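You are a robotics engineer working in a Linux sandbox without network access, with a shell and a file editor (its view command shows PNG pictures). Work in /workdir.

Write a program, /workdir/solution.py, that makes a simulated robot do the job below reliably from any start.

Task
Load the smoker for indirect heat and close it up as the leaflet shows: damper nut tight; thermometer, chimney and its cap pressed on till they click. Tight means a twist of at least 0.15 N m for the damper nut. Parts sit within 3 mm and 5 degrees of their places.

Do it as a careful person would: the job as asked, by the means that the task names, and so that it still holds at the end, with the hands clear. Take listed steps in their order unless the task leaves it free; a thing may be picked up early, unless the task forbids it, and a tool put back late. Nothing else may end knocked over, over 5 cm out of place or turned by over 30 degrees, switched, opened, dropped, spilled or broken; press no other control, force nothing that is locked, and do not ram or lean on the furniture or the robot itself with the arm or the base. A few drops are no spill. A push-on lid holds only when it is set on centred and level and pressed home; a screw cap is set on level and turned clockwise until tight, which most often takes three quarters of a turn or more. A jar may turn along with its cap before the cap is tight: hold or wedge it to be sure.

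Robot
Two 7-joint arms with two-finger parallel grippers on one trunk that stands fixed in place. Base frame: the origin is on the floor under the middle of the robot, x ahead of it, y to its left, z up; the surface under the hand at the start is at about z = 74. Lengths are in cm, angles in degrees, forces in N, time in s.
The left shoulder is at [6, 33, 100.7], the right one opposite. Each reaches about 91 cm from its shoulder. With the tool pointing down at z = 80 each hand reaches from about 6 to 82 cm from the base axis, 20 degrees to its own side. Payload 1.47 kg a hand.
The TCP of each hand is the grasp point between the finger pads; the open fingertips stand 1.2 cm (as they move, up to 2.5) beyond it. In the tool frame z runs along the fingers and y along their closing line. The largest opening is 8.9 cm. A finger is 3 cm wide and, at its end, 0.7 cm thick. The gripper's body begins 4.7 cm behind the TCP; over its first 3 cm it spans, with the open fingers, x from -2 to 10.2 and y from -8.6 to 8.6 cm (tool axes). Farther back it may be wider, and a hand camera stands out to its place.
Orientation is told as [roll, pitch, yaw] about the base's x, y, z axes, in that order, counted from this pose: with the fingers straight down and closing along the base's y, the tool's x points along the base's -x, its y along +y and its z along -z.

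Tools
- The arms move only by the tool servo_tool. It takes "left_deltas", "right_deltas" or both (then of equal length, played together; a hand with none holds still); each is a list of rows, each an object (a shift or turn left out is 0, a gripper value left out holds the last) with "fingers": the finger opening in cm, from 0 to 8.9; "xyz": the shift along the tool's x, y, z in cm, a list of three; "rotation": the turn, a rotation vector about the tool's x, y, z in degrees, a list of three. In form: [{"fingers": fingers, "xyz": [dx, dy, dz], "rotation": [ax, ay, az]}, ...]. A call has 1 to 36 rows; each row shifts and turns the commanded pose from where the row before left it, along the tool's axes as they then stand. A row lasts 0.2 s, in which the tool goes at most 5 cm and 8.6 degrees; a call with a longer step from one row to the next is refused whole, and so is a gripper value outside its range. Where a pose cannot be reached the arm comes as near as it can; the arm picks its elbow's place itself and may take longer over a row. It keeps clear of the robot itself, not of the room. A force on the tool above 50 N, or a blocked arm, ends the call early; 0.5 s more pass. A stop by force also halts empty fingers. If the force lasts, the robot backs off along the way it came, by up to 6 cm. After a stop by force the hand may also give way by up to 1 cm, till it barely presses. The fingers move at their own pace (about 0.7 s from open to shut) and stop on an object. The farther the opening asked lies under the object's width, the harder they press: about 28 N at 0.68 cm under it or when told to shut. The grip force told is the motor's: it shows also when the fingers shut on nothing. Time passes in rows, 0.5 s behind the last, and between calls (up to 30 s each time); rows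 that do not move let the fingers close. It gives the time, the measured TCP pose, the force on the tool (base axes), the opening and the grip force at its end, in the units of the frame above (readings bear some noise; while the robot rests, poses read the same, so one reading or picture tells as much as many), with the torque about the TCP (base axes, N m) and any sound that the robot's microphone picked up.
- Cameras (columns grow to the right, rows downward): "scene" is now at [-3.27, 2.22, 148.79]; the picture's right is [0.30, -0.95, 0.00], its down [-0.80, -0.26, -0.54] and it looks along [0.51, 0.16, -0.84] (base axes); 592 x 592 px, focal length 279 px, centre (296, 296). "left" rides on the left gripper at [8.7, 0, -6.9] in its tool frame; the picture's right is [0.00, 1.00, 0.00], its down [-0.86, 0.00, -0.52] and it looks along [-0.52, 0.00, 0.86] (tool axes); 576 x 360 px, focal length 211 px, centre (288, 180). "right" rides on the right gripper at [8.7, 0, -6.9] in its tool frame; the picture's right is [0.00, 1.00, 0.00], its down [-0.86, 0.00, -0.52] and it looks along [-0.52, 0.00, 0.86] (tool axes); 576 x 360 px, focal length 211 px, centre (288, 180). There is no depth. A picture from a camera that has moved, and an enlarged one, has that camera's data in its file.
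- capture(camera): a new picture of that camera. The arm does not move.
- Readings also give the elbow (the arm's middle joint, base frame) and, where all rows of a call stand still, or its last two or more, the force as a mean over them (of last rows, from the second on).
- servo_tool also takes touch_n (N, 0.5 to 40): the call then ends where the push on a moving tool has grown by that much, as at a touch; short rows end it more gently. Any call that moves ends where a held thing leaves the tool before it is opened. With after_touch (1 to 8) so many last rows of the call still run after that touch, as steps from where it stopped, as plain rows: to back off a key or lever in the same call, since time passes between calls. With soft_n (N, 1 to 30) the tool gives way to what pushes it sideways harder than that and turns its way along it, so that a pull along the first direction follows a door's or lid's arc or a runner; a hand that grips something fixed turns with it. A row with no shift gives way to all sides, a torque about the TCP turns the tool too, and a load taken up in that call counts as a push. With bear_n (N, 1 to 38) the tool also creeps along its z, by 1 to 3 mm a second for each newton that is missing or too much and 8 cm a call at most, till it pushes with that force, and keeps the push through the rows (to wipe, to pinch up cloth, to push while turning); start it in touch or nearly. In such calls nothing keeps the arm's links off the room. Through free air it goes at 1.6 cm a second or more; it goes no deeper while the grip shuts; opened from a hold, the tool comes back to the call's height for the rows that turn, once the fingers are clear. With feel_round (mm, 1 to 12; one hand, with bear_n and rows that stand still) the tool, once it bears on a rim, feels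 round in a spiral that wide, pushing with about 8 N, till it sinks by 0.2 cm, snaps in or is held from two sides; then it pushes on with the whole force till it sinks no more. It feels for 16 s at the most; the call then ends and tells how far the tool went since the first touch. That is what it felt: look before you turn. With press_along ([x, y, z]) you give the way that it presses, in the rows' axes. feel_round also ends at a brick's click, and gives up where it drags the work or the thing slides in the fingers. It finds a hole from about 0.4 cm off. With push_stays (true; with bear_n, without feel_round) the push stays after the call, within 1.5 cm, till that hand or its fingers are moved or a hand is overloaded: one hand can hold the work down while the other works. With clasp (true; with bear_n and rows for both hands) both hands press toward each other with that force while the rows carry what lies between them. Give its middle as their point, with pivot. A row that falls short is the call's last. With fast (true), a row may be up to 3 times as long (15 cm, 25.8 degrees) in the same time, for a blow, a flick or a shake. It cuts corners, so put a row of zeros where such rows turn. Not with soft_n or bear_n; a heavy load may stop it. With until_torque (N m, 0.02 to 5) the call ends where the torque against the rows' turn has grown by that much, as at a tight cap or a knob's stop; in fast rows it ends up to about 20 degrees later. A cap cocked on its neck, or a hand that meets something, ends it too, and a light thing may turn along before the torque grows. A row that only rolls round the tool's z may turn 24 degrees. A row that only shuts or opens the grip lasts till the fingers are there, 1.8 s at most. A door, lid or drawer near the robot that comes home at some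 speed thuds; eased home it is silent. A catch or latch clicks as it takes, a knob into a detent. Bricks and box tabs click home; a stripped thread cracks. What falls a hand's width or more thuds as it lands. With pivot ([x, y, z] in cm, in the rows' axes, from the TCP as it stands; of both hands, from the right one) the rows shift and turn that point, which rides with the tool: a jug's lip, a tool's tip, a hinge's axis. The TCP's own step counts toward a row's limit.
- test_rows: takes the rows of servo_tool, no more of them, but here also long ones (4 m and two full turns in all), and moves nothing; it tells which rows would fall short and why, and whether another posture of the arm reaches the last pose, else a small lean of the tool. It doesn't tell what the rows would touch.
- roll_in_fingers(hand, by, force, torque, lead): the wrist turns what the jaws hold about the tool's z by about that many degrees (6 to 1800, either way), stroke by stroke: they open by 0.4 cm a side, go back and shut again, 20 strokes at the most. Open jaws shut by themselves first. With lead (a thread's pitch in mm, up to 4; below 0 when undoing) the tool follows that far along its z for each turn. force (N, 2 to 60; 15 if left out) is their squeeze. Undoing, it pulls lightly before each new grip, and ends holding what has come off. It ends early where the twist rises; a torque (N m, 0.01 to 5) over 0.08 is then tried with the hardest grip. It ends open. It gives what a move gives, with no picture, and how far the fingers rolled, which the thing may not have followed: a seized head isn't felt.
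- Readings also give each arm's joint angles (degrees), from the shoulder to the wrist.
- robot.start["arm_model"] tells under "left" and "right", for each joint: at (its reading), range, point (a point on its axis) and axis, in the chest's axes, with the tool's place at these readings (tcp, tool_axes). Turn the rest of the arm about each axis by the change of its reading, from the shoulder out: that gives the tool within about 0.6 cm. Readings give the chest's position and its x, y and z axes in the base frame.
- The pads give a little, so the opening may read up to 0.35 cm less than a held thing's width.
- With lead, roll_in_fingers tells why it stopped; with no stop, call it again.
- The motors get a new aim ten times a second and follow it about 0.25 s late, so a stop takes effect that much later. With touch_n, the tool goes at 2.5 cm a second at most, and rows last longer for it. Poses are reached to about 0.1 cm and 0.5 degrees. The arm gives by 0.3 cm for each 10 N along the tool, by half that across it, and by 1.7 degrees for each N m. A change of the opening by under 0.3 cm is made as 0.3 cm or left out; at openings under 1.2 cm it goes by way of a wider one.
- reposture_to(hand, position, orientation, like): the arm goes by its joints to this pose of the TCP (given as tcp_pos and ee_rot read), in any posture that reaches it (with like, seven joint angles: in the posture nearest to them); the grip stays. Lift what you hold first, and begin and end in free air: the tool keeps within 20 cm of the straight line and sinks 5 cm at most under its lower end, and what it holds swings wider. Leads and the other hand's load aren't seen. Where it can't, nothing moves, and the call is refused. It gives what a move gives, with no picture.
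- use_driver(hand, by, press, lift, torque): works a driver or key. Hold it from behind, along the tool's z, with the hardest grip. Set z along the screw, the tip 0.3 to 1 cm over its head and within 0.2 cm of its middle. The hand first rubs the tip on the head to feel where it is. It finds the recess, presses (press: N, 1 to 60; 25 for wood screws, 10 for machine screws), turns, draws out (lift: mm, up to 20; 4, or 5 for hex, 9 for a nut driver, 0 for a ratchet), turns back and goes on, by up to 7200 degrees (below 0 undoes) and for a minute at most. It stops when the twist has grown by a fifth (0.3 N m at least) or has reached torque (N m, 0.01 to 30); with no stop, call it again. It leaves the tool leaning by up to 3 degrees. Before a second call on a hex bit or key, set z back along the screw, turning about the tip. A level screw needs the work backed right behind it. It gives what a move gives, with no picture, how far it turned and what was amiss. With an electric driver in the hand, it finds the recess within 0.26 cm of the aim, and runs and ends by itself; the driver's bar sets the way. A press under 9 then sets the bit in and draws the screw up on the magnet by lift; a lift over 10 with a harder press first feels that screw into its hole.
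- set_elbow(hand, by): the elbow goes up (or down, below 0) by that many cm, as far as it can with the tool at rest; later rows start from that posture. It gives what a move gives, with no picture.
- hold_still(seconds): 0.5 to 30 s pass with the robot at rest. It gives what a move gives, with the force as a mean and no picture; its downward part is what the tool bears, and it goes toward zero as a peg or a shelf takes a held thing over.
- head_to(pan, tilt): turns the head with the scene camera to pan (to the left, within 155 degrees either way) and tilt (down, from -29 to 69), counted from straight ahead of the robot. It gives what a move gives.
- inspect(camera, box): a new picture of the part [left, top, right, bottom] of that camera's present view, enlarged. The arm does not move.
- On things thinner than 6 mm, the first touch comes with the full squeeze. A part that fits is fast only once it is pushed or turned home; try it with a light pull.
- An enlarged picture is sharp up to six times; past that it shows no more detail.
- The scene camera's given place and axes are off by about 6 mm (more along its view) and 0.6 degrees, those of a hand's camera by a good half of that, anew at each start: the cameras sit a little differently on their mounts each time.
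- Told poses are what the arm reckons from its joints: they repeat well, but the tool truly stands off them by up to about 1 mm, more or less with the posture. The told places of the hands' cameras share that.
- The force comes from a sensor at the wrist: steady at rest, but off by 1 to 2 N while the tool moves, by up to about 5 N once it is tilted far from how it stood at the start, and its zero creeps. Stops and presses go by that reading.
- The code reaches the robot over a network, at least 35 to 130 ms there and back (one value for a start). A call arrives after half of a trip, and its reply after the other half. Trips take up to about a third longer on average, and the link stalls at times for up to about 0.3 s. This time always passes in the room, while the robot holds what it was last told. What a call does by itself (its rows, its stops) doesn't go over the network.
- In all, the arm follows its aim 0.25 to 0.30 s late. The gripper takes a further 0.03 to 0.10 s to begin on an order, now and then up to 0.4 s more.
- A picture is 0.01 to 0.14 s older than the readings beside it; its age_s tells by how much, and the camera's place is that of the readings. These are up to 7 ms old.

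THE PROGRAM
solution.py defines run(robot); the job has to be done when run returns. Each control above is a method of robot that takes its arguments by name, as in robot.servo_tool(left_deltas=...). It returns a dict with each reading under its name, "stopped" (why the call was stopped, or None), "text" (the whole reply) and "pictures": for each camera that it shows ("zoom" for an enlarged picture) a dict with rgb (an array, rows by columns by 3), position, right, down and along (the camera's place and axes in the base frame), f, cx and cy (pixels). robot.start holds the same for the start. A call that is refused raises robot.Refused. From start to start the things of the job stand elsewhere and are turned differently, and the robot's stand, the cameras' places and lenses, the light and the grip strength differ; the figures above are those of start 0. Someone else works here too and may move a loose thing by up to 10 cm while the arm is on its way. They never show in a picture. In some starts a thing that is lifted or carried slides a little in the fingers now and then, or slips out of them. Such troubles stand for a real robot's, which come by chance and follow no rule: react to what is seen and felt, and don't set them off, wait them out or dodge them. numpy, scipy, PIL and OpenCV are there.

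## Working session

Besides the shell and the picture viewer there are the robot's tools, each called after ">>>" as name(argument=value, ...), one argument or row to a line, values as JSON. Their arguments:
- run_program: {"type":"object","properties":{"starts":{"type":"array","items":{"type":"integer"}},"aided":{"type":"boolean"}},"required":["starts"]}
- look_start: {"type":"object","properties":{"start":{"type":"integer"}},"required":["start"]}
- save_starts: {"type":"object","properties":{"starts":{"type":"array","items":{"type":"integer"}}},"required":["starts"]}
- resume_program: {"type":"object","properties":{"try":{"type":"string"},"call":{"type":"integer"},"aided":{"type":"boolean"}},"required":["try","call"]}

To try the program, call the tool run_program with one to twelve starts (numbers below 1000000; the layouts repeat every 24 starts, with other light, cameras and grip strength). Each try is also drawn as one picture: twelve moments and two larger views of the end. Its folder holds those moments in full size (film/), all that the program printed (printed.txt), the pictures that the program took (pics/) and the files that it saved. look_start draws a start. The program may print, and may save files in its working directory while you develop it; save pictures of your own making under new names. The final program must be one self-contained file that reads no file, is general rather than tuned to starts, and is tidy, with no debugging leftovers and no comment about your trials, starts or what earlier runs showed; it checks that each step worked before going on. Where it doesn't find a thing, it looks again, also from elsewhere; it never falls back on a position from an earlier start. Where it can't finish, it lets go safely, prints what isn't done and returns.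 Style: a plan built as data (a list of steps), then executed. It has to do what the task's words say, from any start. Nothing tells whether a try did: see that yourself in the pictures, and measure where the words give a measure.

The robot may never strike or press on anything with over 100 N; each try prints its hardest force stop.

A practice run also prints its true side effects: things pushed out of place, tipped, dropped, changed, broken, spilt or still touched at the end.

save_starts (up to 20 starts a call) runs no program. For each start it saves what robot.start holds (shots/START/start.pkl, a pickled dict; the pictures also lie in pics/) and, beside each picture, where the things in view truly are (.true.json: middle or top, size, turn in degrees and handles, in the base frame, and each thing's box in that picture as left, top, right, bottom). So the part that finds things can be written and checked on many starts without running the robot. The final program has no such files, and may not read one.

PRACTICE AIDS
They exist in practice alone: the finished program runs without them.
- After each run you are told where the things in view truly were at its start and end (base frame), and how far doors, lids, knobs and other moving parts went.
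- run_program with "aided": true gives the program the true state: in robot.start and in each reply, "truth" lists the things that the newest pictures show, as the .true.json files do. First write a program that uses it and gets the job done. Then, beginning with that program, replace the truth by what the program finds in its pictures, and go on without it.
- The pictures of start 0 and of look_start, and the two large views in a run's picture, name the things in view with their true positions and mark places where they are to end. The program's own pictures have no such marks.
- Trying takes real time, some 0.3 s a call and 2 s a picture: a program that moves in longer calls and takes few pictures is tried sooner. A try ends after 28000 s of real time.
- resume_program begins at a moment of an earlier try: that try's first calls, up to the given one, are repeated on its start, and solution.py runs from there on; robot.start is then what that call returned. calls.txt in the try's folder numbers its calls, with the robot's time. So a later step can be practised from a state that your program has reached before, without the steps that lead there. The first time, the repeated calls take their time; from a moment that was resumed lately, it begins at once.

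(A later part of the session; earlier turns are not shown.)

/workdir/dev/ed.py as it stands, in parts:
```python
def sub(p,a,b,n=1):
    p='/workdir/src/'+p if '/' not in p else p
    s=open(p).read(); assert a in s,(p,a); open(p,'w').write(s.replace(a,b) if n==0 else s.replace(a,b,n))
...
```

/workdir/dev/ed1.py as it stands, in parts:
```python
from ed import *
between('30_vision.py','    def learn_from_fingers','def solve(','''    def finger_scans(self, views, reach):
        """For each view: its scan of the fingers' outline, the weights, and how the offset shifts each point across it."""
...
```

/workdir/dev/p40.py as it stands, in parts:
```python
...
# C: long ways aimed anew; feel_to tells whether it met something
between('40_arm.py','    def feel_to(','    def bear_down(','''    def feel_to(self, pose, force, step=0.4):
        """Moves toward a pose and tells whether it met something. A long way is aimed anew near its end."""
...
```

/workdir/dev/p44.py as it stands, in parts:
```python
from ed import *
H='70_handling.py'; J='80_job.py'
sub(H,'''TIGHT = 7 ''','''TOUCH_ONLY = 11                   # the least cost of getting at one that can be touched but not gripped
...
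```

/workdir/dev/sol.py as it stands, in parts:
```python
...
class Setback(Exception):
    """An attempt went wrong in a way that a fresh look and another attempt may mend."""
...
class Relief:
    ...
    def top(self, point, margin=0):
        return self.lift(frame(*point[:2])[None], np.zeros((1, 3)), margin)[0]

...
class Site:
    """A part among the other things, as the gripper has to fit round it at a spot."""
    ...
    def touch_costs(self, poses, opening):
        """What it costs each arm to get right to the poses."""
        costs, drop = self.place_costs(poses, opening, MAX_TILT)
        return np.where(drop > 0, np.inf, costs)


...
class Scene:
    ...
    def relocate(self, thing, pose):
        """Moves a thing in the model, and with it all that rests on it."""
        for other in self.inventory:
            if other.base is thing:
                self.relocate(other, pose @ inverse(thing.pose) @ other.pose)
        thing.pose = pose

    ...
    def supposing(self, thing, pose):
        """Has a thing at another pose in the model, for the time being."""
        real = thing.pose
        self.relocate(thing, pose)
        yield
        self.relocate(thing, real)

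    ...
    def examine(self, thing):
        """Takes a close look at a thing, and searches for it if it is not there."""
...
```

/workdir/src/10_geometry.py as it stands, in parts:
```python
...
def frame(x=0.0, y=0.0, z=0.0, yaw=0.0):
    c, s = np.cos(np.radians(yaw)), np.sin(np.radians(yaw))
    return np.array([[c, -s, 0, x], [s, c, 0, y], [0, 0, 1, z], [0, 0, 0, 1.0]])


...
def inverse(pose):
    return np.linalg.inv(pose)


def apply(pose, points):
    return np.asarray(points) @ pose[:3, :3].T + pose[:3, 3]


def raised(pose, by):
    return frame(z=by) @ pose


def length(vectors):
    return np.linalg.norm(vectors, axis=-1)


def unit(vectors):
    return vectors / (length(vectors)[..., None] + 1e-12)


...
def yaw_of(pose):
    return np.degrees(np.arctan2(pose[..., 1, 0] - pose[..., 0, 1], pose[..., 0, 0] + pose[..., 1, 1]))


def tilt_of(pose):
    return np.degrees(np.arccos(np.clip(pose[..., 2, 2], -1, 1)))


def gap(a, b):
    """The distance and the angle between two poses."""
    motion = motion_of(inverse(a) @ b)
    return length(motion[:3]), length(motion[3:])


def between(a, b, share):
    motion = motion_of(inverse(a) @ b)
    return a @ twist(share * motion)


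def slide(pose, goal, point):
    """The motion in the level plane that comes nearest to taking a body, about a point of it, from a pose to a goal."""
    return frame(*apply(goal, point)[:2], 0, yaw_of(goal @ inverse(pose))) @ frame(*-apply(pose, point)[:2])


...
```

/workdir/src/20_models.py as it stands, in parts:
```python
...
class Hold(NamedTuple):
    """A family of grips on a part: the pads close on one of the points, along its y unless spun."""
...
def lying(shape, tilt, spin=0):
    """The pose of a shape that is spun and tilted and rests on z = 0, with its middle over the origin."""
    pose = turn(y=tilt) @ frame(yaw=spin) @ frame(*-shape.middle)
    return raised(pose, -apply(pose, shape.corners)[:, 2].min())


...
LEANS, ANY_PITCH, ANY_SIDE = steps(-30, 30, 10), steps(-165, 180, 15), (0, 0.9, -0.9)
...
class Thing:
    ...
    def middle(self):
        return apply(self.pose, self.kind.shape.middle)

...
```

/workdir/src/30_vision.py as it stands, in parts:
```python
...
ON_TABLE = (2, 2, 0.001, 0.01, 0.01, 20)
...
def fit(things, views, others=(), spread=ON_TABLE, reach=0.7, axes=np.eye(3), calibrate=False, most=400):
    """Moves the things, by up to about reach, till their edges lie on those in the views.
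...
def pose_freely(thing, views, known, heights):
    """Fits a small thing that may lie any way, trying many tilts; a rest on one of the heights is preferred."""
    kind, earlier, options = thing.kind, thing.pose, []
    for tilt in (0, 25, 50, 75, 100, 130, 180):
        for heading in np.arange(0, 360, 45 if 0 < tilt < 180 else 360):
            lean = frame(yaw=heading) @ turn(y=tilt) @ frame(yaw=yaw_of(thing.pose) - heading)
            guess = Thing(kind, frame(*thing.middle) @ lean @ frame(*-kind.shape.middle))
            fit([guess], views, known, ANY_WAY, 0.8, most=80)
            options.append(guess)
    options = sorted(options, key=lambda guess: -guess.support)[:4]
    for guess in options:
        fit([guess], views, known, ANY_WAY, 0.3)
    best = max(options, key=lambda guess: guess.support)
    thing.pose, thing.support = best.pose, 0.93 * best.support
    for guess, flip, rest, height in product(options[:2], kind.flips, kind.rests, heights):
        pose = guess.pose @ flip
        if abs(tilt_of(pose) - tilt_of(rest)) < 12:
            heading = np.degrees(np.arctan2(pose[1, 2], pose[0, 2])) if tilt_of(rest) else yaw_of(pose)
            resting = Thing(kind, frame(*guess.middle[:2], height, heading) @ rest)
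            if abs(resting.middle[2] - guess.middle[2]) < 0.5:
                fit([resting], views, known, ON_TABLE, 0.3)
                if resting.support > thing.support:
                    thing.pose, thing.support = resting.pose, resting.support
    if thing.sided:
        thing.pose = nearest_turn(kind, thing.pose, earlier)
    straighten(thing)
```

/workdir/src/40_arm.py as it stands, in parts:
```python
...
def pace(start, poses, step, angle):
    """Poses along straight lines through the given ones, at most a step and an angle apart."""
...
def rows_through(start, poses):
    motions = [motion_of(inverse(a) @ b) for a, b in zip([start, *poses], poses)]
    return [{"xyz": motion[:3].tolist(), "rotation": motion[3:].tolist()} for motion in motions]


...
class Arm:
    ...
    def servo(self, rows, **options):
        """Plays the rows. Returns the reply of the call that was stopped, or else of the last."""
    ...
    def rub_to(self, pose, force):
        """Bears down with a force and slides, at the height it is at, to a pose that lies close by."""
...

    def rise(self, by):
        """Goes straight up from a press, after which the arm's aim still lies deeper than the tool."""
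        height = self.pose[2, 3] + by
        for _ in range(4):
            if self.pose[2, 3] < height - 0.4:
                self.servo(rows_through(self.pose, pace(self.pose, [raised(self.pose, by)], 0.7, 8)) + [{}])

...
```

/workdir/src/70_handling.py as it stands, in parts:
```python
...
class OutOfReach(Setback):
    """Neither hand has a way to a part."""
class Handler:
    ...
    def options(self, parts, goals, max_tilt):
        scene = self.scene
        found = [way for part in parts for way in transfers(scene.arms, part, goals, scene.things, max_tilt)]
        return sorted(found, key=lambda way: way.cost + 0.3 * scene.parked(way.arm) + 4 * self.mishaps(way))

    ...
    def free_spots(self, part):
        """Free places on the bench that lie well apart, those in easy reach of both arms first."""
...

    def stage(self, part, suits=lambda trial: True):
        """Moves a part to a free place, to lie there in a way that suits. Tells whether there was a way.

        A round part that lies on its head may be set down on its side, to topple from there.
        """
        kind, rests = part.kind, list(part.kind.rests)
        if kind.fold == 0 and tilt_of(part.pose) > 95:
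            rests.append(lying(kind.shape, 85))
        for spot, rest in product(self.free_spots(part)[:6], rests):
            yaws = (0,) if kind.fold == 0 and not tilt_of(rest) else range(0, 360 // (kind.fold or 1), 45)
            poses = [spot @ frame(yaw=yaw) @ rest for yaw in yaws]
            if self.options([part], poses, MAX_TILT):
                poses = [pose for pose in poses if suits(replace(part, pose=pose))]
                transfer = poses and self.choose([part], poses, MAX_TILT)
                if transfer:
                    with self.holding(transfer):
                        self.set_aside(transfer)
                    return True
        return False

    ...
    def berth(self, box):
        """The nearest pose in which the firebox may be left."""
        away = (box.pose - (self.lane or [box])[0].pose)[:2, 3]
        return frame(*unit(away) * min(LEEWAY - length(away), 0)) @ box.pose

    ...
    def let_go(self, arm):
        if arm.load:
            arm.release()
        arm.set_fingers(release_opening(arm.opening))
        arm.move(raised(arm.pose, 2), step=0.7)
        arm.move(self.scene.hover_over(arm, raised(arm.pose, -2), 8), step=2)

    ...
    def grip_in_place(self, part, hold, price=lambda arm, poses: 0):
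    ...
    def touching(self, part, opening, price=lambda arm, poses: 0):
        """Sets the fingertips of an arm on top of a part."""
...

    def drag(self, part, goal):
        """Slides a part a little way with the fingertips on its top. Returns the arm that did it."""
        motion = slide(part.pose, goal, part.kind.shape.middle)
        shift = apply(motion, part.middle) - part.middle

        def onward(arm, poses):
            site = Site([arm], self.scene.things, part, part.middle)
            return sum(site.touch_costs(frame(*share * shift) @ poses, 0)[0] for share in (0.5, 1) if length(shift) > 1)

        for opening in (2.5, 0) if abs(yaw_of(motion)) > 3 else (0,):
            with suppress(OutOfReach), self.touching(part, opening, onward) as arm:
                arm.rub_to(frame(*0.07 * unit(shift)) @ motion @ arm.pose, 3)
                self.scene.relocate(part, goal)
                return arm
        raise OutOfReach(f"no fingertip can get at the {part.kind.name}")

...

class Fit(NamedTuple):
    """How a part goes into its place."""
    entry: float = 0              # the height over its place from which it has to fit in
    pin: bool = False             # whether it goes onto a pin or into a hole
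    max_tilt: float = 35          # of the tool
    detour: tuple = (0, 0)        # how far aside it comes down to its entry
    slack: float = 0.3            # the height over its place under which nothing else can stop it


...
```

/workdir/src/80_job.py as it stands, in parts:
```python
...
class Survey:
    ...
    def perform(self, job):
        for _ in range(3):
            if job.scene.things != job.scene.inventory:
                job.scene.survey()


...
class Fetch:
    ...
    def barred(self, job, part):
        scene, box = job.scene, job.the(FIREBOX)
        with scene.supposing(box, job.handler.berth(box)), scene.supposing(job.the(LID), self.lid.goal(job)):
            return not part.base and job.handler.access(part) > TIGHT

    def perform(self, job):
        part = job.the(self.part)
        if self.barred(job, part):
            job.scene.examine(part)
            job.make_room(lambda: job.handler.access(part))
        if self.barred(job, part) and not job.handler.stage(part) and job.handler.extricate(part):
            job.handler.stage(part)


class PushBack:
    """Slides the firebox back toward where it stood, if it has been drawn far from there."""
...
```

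```bash
cd /workdir; sh dev/sm.sh 033_start14 | cut -c1-900 | tail -32; grep -n "SLIDE" runs/033_start14/log.txt
```

```text
#### 033_start14
|0 find parts c0 |1 baske c42 e0.6/0 T0,0,0/0 |2 centre baske c77 |3 briqu c77 SLID <fireb -3.1,0.1,0.0 c112> <fireb -0.8,0.0,0.0 c113> 
   !Trying to put the briquette in its place: the left arm did not get there: it fell short.
 |3 briqu c115 e3.2/1 T3,-2,0/0 <briqu 0.2,0.3,0.0 c172> e0.7/0 T0,0,0/-1 |4 briqu c183 e2.9/0 T-1,-3,0/0 <briqu 0.4,-0.1,0.0 c225> e0.8/0 T0,1,0/0 |5 briqu c236 e1.9/0 T1,-1,0/0 <briqu 0.0,0.4,0.0 c279> e2.9/0 T-3,0,0/0 e0.5/0 T0,0,0/0 |6 briqu c307 e1.0/1 T1,0,0/1 |7 briqu c344 e0.3/0 T1,-1,0/0 |8 briqu c378 e1.3/3 T1,-1,0/2 e1.5/0 T0,1,0/0 |9 centre baske c431 <baske -0.4,0.0,0.0 c439> <briqu -0.4,0.0,0.0 c439> <briqu -0.4,0.1,0.0 c439> |10 stick c448 e2.5/0 T1,-2,0/0 
   !Trying to put the hickory stick in its place: the hickory stick is off its place.
 |10 stick c485 e1.6/2 T0,-2,0/-2 |11 stick c521 e1.5/0 T1,0,0/0 |12 pan c547 e1.2/0 T0,-1,0/0 |13 centre pan c595 |14 baffl c595 e0.3/0 T0,-1,0/0 |15 cup c627 e1.0/0 |16 grate c664 e0.4/0 T-1,-1,0/0 |17 brisk c700 e1.3/0 T1,-1,0/0 |18 bring dampe c737 SLID <fireb -2.8,0.1,0.0 c752> <fireb -1.0,0.0,0.0 c753> 
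   !Trying to bring the vent damper within reach: the left arm did not get there: it fell short.
 |18 bring dampe c755 <dampe -2.6,-2.3,0.0 c774> <dampe -0.8,-0.7,0.0 c775> |19 bring nut c788 |20 bring therm c788 |21 bring pipe c788 |22 bring cap c788 |23 push back c788 SLID SLID <fireb 0.9,-0.1,0.0 c814> SLID <fireb 0.9,-0.2,0.0 c831> 
   !Trying to push the firebox back: it does not slide.
 |23 push back c840 SLID <fireb 0.5,-0.1,0.0 c847> SLID <fireb 1.0,-0.2,0.0 c863> 
   !Trying to push the firebox back: the left arm did not get there: it fell short.
 |23 push back c865 
   !Trying to push the firebox back: the left arm did not get there: it fell short.
 |23 push back c867 SLID SLID 
   !Trying to push the firebox back: the left arm did not get there: it fell short.
 |23 push back c894 SLID 
   !Trying to push the firebox back: the left arm did not get there: it fell short.
   !FLIP TEST
   !flipped True
   !Not done: push the firebox back.
   !END calls 910 t 1390.0 real 1580

105:SLIDE firebox [-4.  0.]
671:SLIDE firebox [-4.  0.]
738:SLIDE firebox [ 3.73 -0.16]
753:SLIDE firebox [ 3.65 -0.11]
780:SLIDE firebox [ 2.9  -0.04]
810:SLIDE firebox [1.97 0.01]
829:SLIDE firebox [1.54 0.04]
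857:SLIDE firebox [0.58 0.08]
870:SLIDE firebox [0.64 0.05]
883:SLIDE firebox [0.6  0.05]
```

```bash
cd /workdir; sed -n '105,116p;671,680p;738,812p;829,890p' runs/033_start14/log.txt | grep -v "refit\|TRUTH" | sed 's/ J\[.*\] e[0-9]*//' | cut -c1-210 | grep -v "^   c.* w8\.8\| w5\." | head -70
```

```text
SLIDE firebox [-4.  0.]
   c105 194s l 21  p[58.66,12.26,93.24] r[-0.1,0.1,-89.4] F[0.2,0.1,0.2] T[-0.02,0.03,0.01] w1.99 g0.0  
   c106 195s l 4  p[58.78,12.36,89.16] r[0.0,0.0,-88.8] F[0.2,0.2,0.3] T[-0.04,0.01,0.0] w1.99 g0.0  
   c107 196s l 2  p[58.81,12.24,89.14] r[0.0,0.0,-88.8] F[0.3,0.2,0.1] T[-0.03,0.04,0.0] w1.99 g0.0  
   c108 197s l 2  p[58.68,12.28,89.05] r[0.0,0.0,-88.9] F[0.4,0.2,0.0] T[-0.03,0.05,0.0] w1.99 g0.1  
   c109 198s l 2  p[58.79,12.32,89.17] r[0.0,0.0,-88.8] F[0.4,0.1,0.0] T[-0.02,0.06,0.0] w1.99 g0.2  
   c110 200s l 5 {'touch_n': 4} p[58.74,12.3,87.27] r[-0.1,0.1,-88.8] F[0.2,0.0,0.2] T[-0.01,0.02,0.0] w1.99 g0.1  
   c111 201s l 2  p[58.71,12.29,87.28] r[0.6,0.1,-89.2] F[-1.1,0.4,0.0] T[-0.02,-0.23,0.0] w0.82 g27.6  
   c112 205s l 15  p[55.57,12.43,87.39] r[2.0,0.0,-89.3] F[21.4,0.1,-1.6] T[-0.04,-0.54,-0.19] w0.82 g27.9  
SLIDE firebox [-4.  0.]
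   c748 1070s l 14  p[54.71,12.41,93.29] r[0.1,0.1,-89.2] F[0.5,0.1,-0.6] T[-0.01,0.05,0.0] w2.03 g0.1  
   c749 1072s l 4  p[54.84,12.36,89.1] r[0.0,0.1,-89.2] F[0.3,0.3,-0.4] T[-0.03,0.02,0.01] w2.03 g0.0  
   c750 1073s l 5 {'touch_n': 4} p[54.76,12.45,87.28] r[0.1,-0.3,-88.7] F[0.2,0.1,-0.5] T[0.0,0.02,0.01] w2.03 g0.1  
   c751 1074s l 2  p[54.82,12.46,87.3] r[0.3,-0.3,-89.1] F[-0.6,0.6,-0.2] T[-0.19,-0.32,-0.07] w0.86 g28.1  
SLIDE firebox [ 3.73 -0.16]
   c791 1178s r reposture_to {'position': [26.0,-52.0,110.0],'orientation': [0.0,0.0,-99.99999999999999],'like': [10,-50,-30,127,-23,97,-95]} p[26.02,-52.05,110.0] r[0.0,-0.1,-100.0] F[-0.4,-0.1,-0.4] T[0.0,-0.
   c793 1185s l 27  p[51.01,12.49,93.33] r[0.2,0.1,91.6] F[0.2,0.1,-0.2] T[-0.01,0.02,0.01] w2.03 g0.0  
   c794 1186s l 4  p[51.03,12.47,89.11] r[-0.2,0.0,91.6] F[0.1,0.1,-0.3] T[-0.01,0.0,0.0] w2.03 g0.0  
   c795 1188s l 5 {'touch_n': 4} p[51.04,12.59,87.34] r[-0.2,0.0,91.1] F[0.1,0.1,-0.4] T[-0.01,0.0,0.01] w2.03 g0.2  
   c796 1189s l 2  p[50.97,12.55,87.32] r[-0.6,-0.1,91.3] F[-2.4,0.1,0.5] T[0.01,-0.19,0.12] w0.82 g28.0  
   c797 1192s l 14  p[51.09,12.46,87.25] r[1.7,-0.7,91.4] F[-2.7,-1.2,0.0] T[0.01,-0.3,0.17] w0.9 g28.2 row 9 (left hand): the force on the tool passed its limit at 53 N (the readings are from after the stop); 
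   c798 1194s l 14  p[51.19,12.43,87.2] r[2.8,-0.8,91.4] F[-3.4,-1.1,1.1] T[0.19,-0.25,0.22] w0.9 g28.0 row 9 (left hand): the force on the tool passed its limit at 54 N (the readings are from after the stop); 
   c799 1196s l 2  p[51.19,12.43,87.21] r[2.7,-0.7,91.5] F[0.1,0.2,-0.3] T[-0.02,0.01,0.01] w1.48 g0.0  
   c800 1197s l 4  p[51.35,12.46,89.17] r[3.2,-0.6,91.4] F[0.1,0.1,-0.4] T[-0.01,0.01,0.01] w1.48 g0.0  
   c801 1198s l 4  p[51.36,12.42,95.2] r[3.2,-0.6,91.5] F[0.0,0.1,-0.5] T[0.0,-0.01,0.01] w1.48 g0.1  
SLIDE firebox [ 3.65 -0.11]
   c809 1212s l 19  p[51.02,12.47,93.22] r[0.3,-0.1,91.6] F[0.1,0.0,-0.3] T[0.01,-0.01,0.0] w2.03 g0.0  
   c810 1214s l 4  p[51.1,12.42,89.16] r[-0.2,-0.2,91.6] F[0.2,0.2,-0.3] T[-0.03,0.01,0.02] w2.03 g0.1  
   c811 1215s l 5 {'touch_n': 4} p[51.13,12.41,87.29] r[0.3,0.0,91.6] F[0.2,0.1,-0.4] T[-0.01,0.0,0.01] w2.03 g0.1  
   c812 1216s l 2  p[51.11,12.42,87.29] r[-0.1,0.0,91.5] F[-0.5,0.6,-0.3] T[-0.05,-0.25,-0.06] w0.86 g27.9  
   c813 1219s l 14  p[51.3,12.23,87.15] r[1.9,-0.3,91.6] F[-2.2,-2.1,-0.4] T[0.15,-0.31,0.16] w0.9 g28.3 row 9 (left hand): the force on the tool passed its limit at 55 N (the readings are from after the stop);
   c814 1221s l 13  p[51.95,12.02,87.08] r[2.3,-0.4,92.2] F[11.4,-6.3,-0.5] T[0.11,-0.5,0.47] w0.9 g28.1 row 9 (left hand): the force on the tool passed its limit at 52 N (the readings are from after the stop);
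   c815 1223s l 2  p[51.94,12.02,87.06] r[2.2,-0.3,92.3] F[0.0,0.2,-0.3] T[-0.02,-0.01,0.02] w1.44 g0.1  
   c816 1224s l 4  p[51.55,12.18,89.02] r[3.7,-0.5,91.3] F[0.3,-0.1,-0.5] T[0.03,0.03,0.01] w1.44 g0.1  
   c817 1226s l 4  p[51.59,12.2,95.11] r[3.7,-0.5,91.3] F[0.1,0.0,-0.6] T[0.0,0.0,0.0] w1.44 g0.0  
SLIDE firebox [ 2.9  -0.04]
   c825 1240s l 19  p[51.9,12.17,93.29] r[-0.1,0.0,92.7] F[0.0,-0.1,-0.3] T[0.01,-0.02,0.02] w1.99 g0.0  
   c826 1241s l 4  p[51.87,12.05,89.09] r[-0.1,0.0,92.1] F[0.2,0.1,-0.3] T[0.0,0.01,0.02] w1.99 g0.0  
   c827 1242s l 2  p[51.83,12.17,89.09] r[-0.1,0.0,92.1] F[0.3,0.1,-0.4] T[0.0,0.02,0.02] w1.99 g0.1  
   c828 1244s l 5 {'touch_n': 4} p[51.86,12.13,87.29] r[0.4,0.1,92.7] F[0.2,0.0,-0.4] T[0.0,0.01,0.01] w1.99 g0.0  
   c829 1245s l 2  p[51.89,12.14,87.29] r[-0.3,0.1,92.4] F[2.8,0.2,-0.5] T[0.02,-0.3,-0.07] w0.86 g27.9  
   c830 1247s l 11  p[52.05,12.01,87.13] r[1.9,-0.7,92.4] F[-4.3,1.5,3.3] T[-0.02,-0.29,0.03] w0.9 g27.6 row 9 (left hand): the force on the tool passed its limit at 52 N (the readings are from after the stop);
   c831 1250s l 11  p[52.85,11.78,87.05] r[1.7,-0.4,92.9] F[14.5,-6.9,-1.1] T[0.26,-0.6,0.4] w0.9 g27.8 row 9 (left hand): the force on the tool passed its limit at 53 N (the readings are from after the stop); 
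   c832 1252s l 2  p[52.84,11.78,87.04] r[1.5,-0.3,93.0] F[0.2,0.0,-0.3] T[0.01,0.01,0.01] w1.44 g0.0  
   c833 1253s l 4  p[52.27,12.0,89.09] r[3.2,-0.8,92.2] F[0.4,0.1,-0.5] T[0.01,0.03,0.01] w1.44 g0.0  
   c834 1254s l 4  p[52.29,12.04,95.08] r[3.1,-0.8,92.2] F[0.2,0.0,-0.4] T[0.0,0.01,0.01] w1.44 g0.0  
Trying to push the firebox back: it does not slide.
== step 23 push the firebox back call 840 t 1262.7 real 1424
SLIDE firebox [1.97 0.01]
   c842 1268s l 19  p[52.84,11.87,93.36] r[0.0,0.0,93.1] F[0.4,0.1,-0.4] T[-0.02,0.03,0.0] w2.07 g0.1  
   c843 1270s l 4  p[52.76,11.91,89.09] r[0.1,0.0,93.0] F[0.3,0.2,-0.4] T[-0.03,0.02,0.01] w2.07 g0.1  
SLIDE firebox [1.54 0.04]
   c858 1294s l 19  p[53.24,11.6,93.27] r[0.0,-0.2,94.0] F[0.1,0.2,-0.4] T[-0.02,0.0,0.02] w2.07 g0.2  
   c859 1295s l 4  p[53.27,11.59,89.07] r[0.0,-0.2,94.0] F[0.3,0.0,-0.3] T[0.0,0.01,0.01] w2.07 g0.0  
   c860 1297s l 5 {'touch_n': 4} p[53.2,11.61,87.37] r[0.0,0.3,94.5] F[0.2,-0.1,-0.3] T[0.01,-0.01,0.01] w2.07 g0.2  
   c861 1298s l 2  p[53.2,11.63,87.37] r[-0.5,0.3,94.2] F[0.1,0.3,-0.4] T[-0.01,-0.27,-0.17] w0.86 g27.9  
   c862 1300s l 7  p[53.27,11.61,87.37] r[1.5,0.0,94.1] F[-34.4,7.6,13.5] T[-0.11,0.23,0.05] w0.86 g27.7  
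   c863 1302s l 6  p[54.21,10.99,87.21] r[-0.2,-0.2,95.0] F[-38.9,-2.8,10.8] T[0.23,0.36,0.8] w0.9 g27.9  
   c864 1304s l 2  p[54.19,10.99,87.2] r[-0.5,-0.1,95.9] F[0.2,-0.1,-0.6] T[0.02,-0.01,0.01] w1.48 g0.1  
   c865 1306s l 4  p[54.69,11.22,88.25] r[0.3,0.5,94.6] F[-22.0,-3.6,-8.2] T[-0.18,0.35,0.37] w1.83 g11.1  
Trying to push the firebox back: the left arm did not get there: it fell short.
== step 23 push the firebox back call 865 t 1306.0 real 1477
Trying to push the firebox back: the left arm did not get there: it fell short.
== step 23 push the firebox back call 867 t 1311.0 real 1483
SLIDE firebox [0.58 0.08]
   c869 1316s l 17  p[54.22,10.97,93.25] r[0.1,-0.1,94.7] F[0.3,0.1,-0.4] T[0.0,0.01,0.0] w1.99 g0.1  
   c870 1317s l 4  p[54.26,11.03,89.13] r[0.1,-0.1,95.3] F[0.2,0.0,-0.2] T[0.01,0.0,0.01] w1.99 g0.0  
   c871 1319s l 5 {'touch_n': 4} p[54.18,10.97,87.22] r[0.1,-0.1,95.3] F[0.3,-0.1,-0.2] T[0.02,0.01,0.01] w1.99 g0.0  
   c872 1320s l 2  p[54.19,10.97,87.24] r[-0.5,0.0,96.2] F[0.2,-0.9,-0.3] T[0.07,-0.35,0.56] w0.86 g28.2  
   c873 1321s l 3  p[54.21,10.97,87.24] r[0.1,0.0,96.1] F[-15.2,2.8,5.4] T[-0.1,-0.21,0.66] w0.86 g28.5  
```

```bash
cd /workdir/dev; cat > ed3.py <<'E'
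from ed import *
sub('70_handling.py','''        A round part that lies on its head may be set down on its side, to topple from there.
        """
        kind, rests = part.kind, list(part.kind.rests)
        if kind.fold == 0 and tilt_of(part.pose) > 95:
            rests.append(lying(kind.shape, 85))
        for spot, rest in product(self.free_spots(part)[:6], rests):
''','''        A round part that lies on its head may be let go on its side, whether that suits or not.
        """
        kind, rests = part.kind, [(rest, suits) for rest in part.kind.rests]
        if kind.fold == 0 and len(kind.flips) == 1 and tilt_of(part.pose) > 100:
            rests += [(raised(lying(kind.shape, tilt), drop), bool) for tilt, drop in ((85, 0.3), (90, 1.2))]
        for spot, (rest, will_do) in product(self.free_spots(part)[:6], rests):
''')
sub('70_handling.py','poses = [pose for pose in poses if suits(replace(part, pose=pose))]','poses = [pose for pose in poses if will_do(replace(part, pose=pose))]')
sub('70_handling.py','def stage(self, part, suits=lambda trial: True):','def stage(self, part, suits=bool):')
between('70_handling.py','    def drag(self','class Fit(','''    def onward(self, part, motion, opening):
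        """A price for the tool's poses on a part, by how hard they get when the part makes a motion."""
        def price(arm, poses):
            total, shift = 0, apply(motion, part.middle) - part.middle
            for share in (0.5, 1) if length(shift) > 1 else ():
                with self.scene.supposing(part, frame(*share * shift) @ part.pose):
                    site = Site([arm], self.scene.things, part, poses[0, :3, 3])
                total += site.touch_costs(frame(*share * shift) @ poses, opening)[0]
            return total
        return price

    def drag(self, part, goal):
        """Slides a part a little way with the fingertips on its top. Returns the arm that did it."""
        motion = slide(part.pose, goal, part.kind.shape.middle)
        beyond = frame(*0.07 * unit(apply(motion, part.middle) - part.middle))
        for opening in (2.5, 0) if abs(yaw_of(motion)) > 3 else (0,):
            with suppress(OutOfReach), self.touching(part, opening, self.onward(part, motion, 0)) as arm:
                arm.rub_to(beyond @ motion @ arm.pose, 3)
                self.scene.relocate(part, goal)
                return arm
        raise OutOfReach(f"no fingertip can get at the {part.kind.name}")

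    def shove(self, part, hold, motion):
        """Grips a part where it stands and slides it, with all that is in it."""
        arm = self.grip_in_place(part, hold, self.onward(part, motion, hold.width + 1.2))
        try:
            self.scene.relocate(part, arm.haul(motion) @ part.pose)
        finally:
            part.views = ()
            self.let_go(arm)
        self.scene.examine(part)

    def slide_firebox(self, box, goal):
        """Slides the open firebox by its rim: by the side that leads if it can, as it tends to jam when it is pushed."""
        rims = [Hold(((*point, 12.28),), 0.85, 1, (1.5,), LEANS[:3], spins=(spin, spin + 180))
                for point, spin in (((13.62, 0), 90), ((-13.62, 0), 90), ((0, 9.12), 0), ((0, -9.12), 0))]
        rims.sort(key=lambda rim: unit(np.array(rim.points[0][:2])) @ (inverse(box.pose) @ goal)[:2, 3])
        try:
            self.shove(box, rims[-1], goal @ inverse(box.pose))
        except OutOfReach:
            self.shove(box, rims[0], goal @ inverse(box.pose))


''')
sub('40_arm.py','''    def rise(self, by):''','''    def haul(self, motion):
        """Drags what is gripped through a level motion, and returns the motion that it has made.

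        Under the load the arm's aim runs ahead of the tool, so it is taken back at the end.
        """
        start = aim = self.pose
        for _ in range(2):
            onward = slide(self.pose, motion @ start, (0, 0, 0)) @ aim
            if gap(aim, onward)[0] > 0.1:
                if self.servo(rows_through(aim, pace(aim, [onward], 0.3, 1)) + [{}])["stopped"]:
                    return slide(start, self.pose, (0, 0, 0))
                aim = onward
        made = slide(start, self.pose, (0, 0, 0))
        if gap(aim, made @ start)[0] > 0.2:
            self.servo(rows_through(aim, pace(aim, [made @ start], 0.5, 2)) + [{}])
        return made

    def rise(self, by):''')
sub('80_job.py','''            job.handler.stage(part)

''','''            job.handler.stage(part)
        if self.barred(job, part) and job.tries[self] < 3:
            raise Setback("it still lies behind the smoker")

''')
sub('80_job.py','''        for _ in range(3):
            if gap(box.pose, job.handler.berth(box))[0] < 0.5:''','''        for near in (0.5, 0.6, 0.7):
            if gap(box.pose, job.handler.berth(box))[0] < near:''')
between('30_vision.py','    thing.pose, thing.support = best.pose, 0.93','    if thing.sided:','''    thing.pose, thing.support, merit = best.pose, 0.93 * best.support, 0.93 * best.support
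    for guess, flip, rest, height in product(options[:2], kind.flips, kind.rests, heights):
        pose = guess.pose @ flip
        heading = np.degrees(np.arctan2(pose[1, 2], pose[0, 2])) if tilt_of(rest) else yaw_of(pose)
        resting = Thing(kind, frame(*guess.middle[:2], height, heading) @ rest)
        nearness = 1 - max(abs(tilt_of(pose) - tilt_of(rest)) / 12, abs(resting.middle[2] - guess.middle[2]) / 0.5)
        if nearness > 0:
            fit([resting], views, known, ON_TABLE, 0.3)
            if resting.support * (1 + 0.3 * nearness) > merit:
                thing.pose, thing.support, merit = resting.pose, resting.support, resting.support * (1 + 0.3 * nearness)
''')
E
python ed3.py; python build.py; grep -n -A8 "^def slide" ../src/10_geometry.py; cd ..; sh dev/sm.sh 033_start19 | cut -c1-1200
```

```text
2654 lines
67:def slide(pose, goal, point):
68-    """The motion in the level plane that comes nearest to taking a body, about a point of it, from a pose to a goal."""
69-    return frame(*apply(goal, point)[:2], 0, yaw_of(goal @ inverse(pose))) @ frame(*-apply(pose, point)[:2])
70-
71-
72-def spread_out(poses, points):
73-    """The points as they stand at each of the poses, as arrays of x, y and z."""
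74-    return np.moveaxis(poses[:, :3, :3].astype(np.float32) @ points.T.astype(np.float32)
75-                       + poses[:, :3, 3:].astype(np.float32), 1, 0)
#### 033_start19
|0 find parts c0 |1 baske c32 e0.4/0 T0,-1,0/0 |2 centre baske c66 |3 briqu c66 e1.9/1 T2,0,0/0 e1.2/2 T-1,0,0/0 |4 briqu c120 e0.4/0 T0,0,0/0 |5 briqu c162 e0.6/0 T-1,-1,0/1 |6 briqu c196 e2.3/0 T1,2,0/0 e0.3/0 T0,0,0/0 |7 briqu c250 e2.5/1 T2,0,0/1 e1.0/2 T-1,-1,0/1 |8 briqu c305 SLID e3.4/0 T0,-3,0/0 <briqu 0.0,0.5,0.0 c347> e1.2/0 T-1,2,0/0 |9 centre baske c358 |10 stick c358 e1.3/0 T0,0,0/1 |11 stick c385 e0.4/0 T0,1,0/1 |12 pan c410 SLID e1.6/0 T-1,1,0/0 |13 centre pan c446 |14 baffl c446 e6.6/5 T7,2,0/5 
   !Trying to put the heat baffle in its place: the heat baffle is off its place.
 |14 baffl c485 <pan 0.5,-0.1,0.0 c510> e6.6/1 T2,6,0/2 
   !Trying to put the heat baffle in its place: the heat baffle is off its place.
 |14 baffl c529 
   !Trying to put the heat baffle in its place: the heat baffle left the fingers.
 |14 baffl c610 e1.2/0 T-1,2,0/0 |4 briqu c634 e0.9/1 T0,0,0/0 |12 pan c645 e4.0/2 T3,0,0/1 |15 cup c654 SLID <fireb -8.8,0.9,0.0 c670> <fireb -1.3,0.0,0.0 c671> <fireb -1.2,0.0,0.0 c672> <baske -0.4,0.0,0.0 c674> <pan -0.4,-0.1,0.0 c674> 
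   !Trying to put the grease cup in its place: the left arm did not get there: it fell short.
 |15 cup c674 e1.2/0 |16 grate c731 SLID SLID e0.7/0 T-2,1,0/0 |17 brisk c792 e0.7/0 T-2,1,0/0 |18 bring dampe c826 |19 bring nut c826 |20 bring therm c826 |21 bring pipe c826 |22 bring cap c826 |23 push back c826 SLID <fireb 5.0,-0.1,0.0 c832> <fireb 2.9,-0.4,0.0 c833> 
   !Trying to push the firebox back: the right arm did not get there: it fell short.
 |23 push back c835 |24 lid c835 e1.8/0 T0,-2,0/0 |25 dampe c876 e1.3/0 T0,1,0/0 |26 nut c920 e0.9/0 |27 tighten nut c1007 |28 therm c1019 e1.7/0 |29 press therm c1095 |30 pipe c1107 e1.8/0 |31 stand up c1150 
   !The chimney cap goes 0.88 cm into the chimney pipe.
   !Trying to stand the chimney pipe the right way up: it is upside down.
 |30 pipe c1201 SLID SLID e0.8/0 |31 stand up c1285 
   !The chimney cap goes 0.76 cm into the chimney pipe.
 |32 press pipe c1336 |33 cap c1348 e1.1/1 |34 press cap c1404 
   !END calls 1415 t 2257.6 real 2865
```

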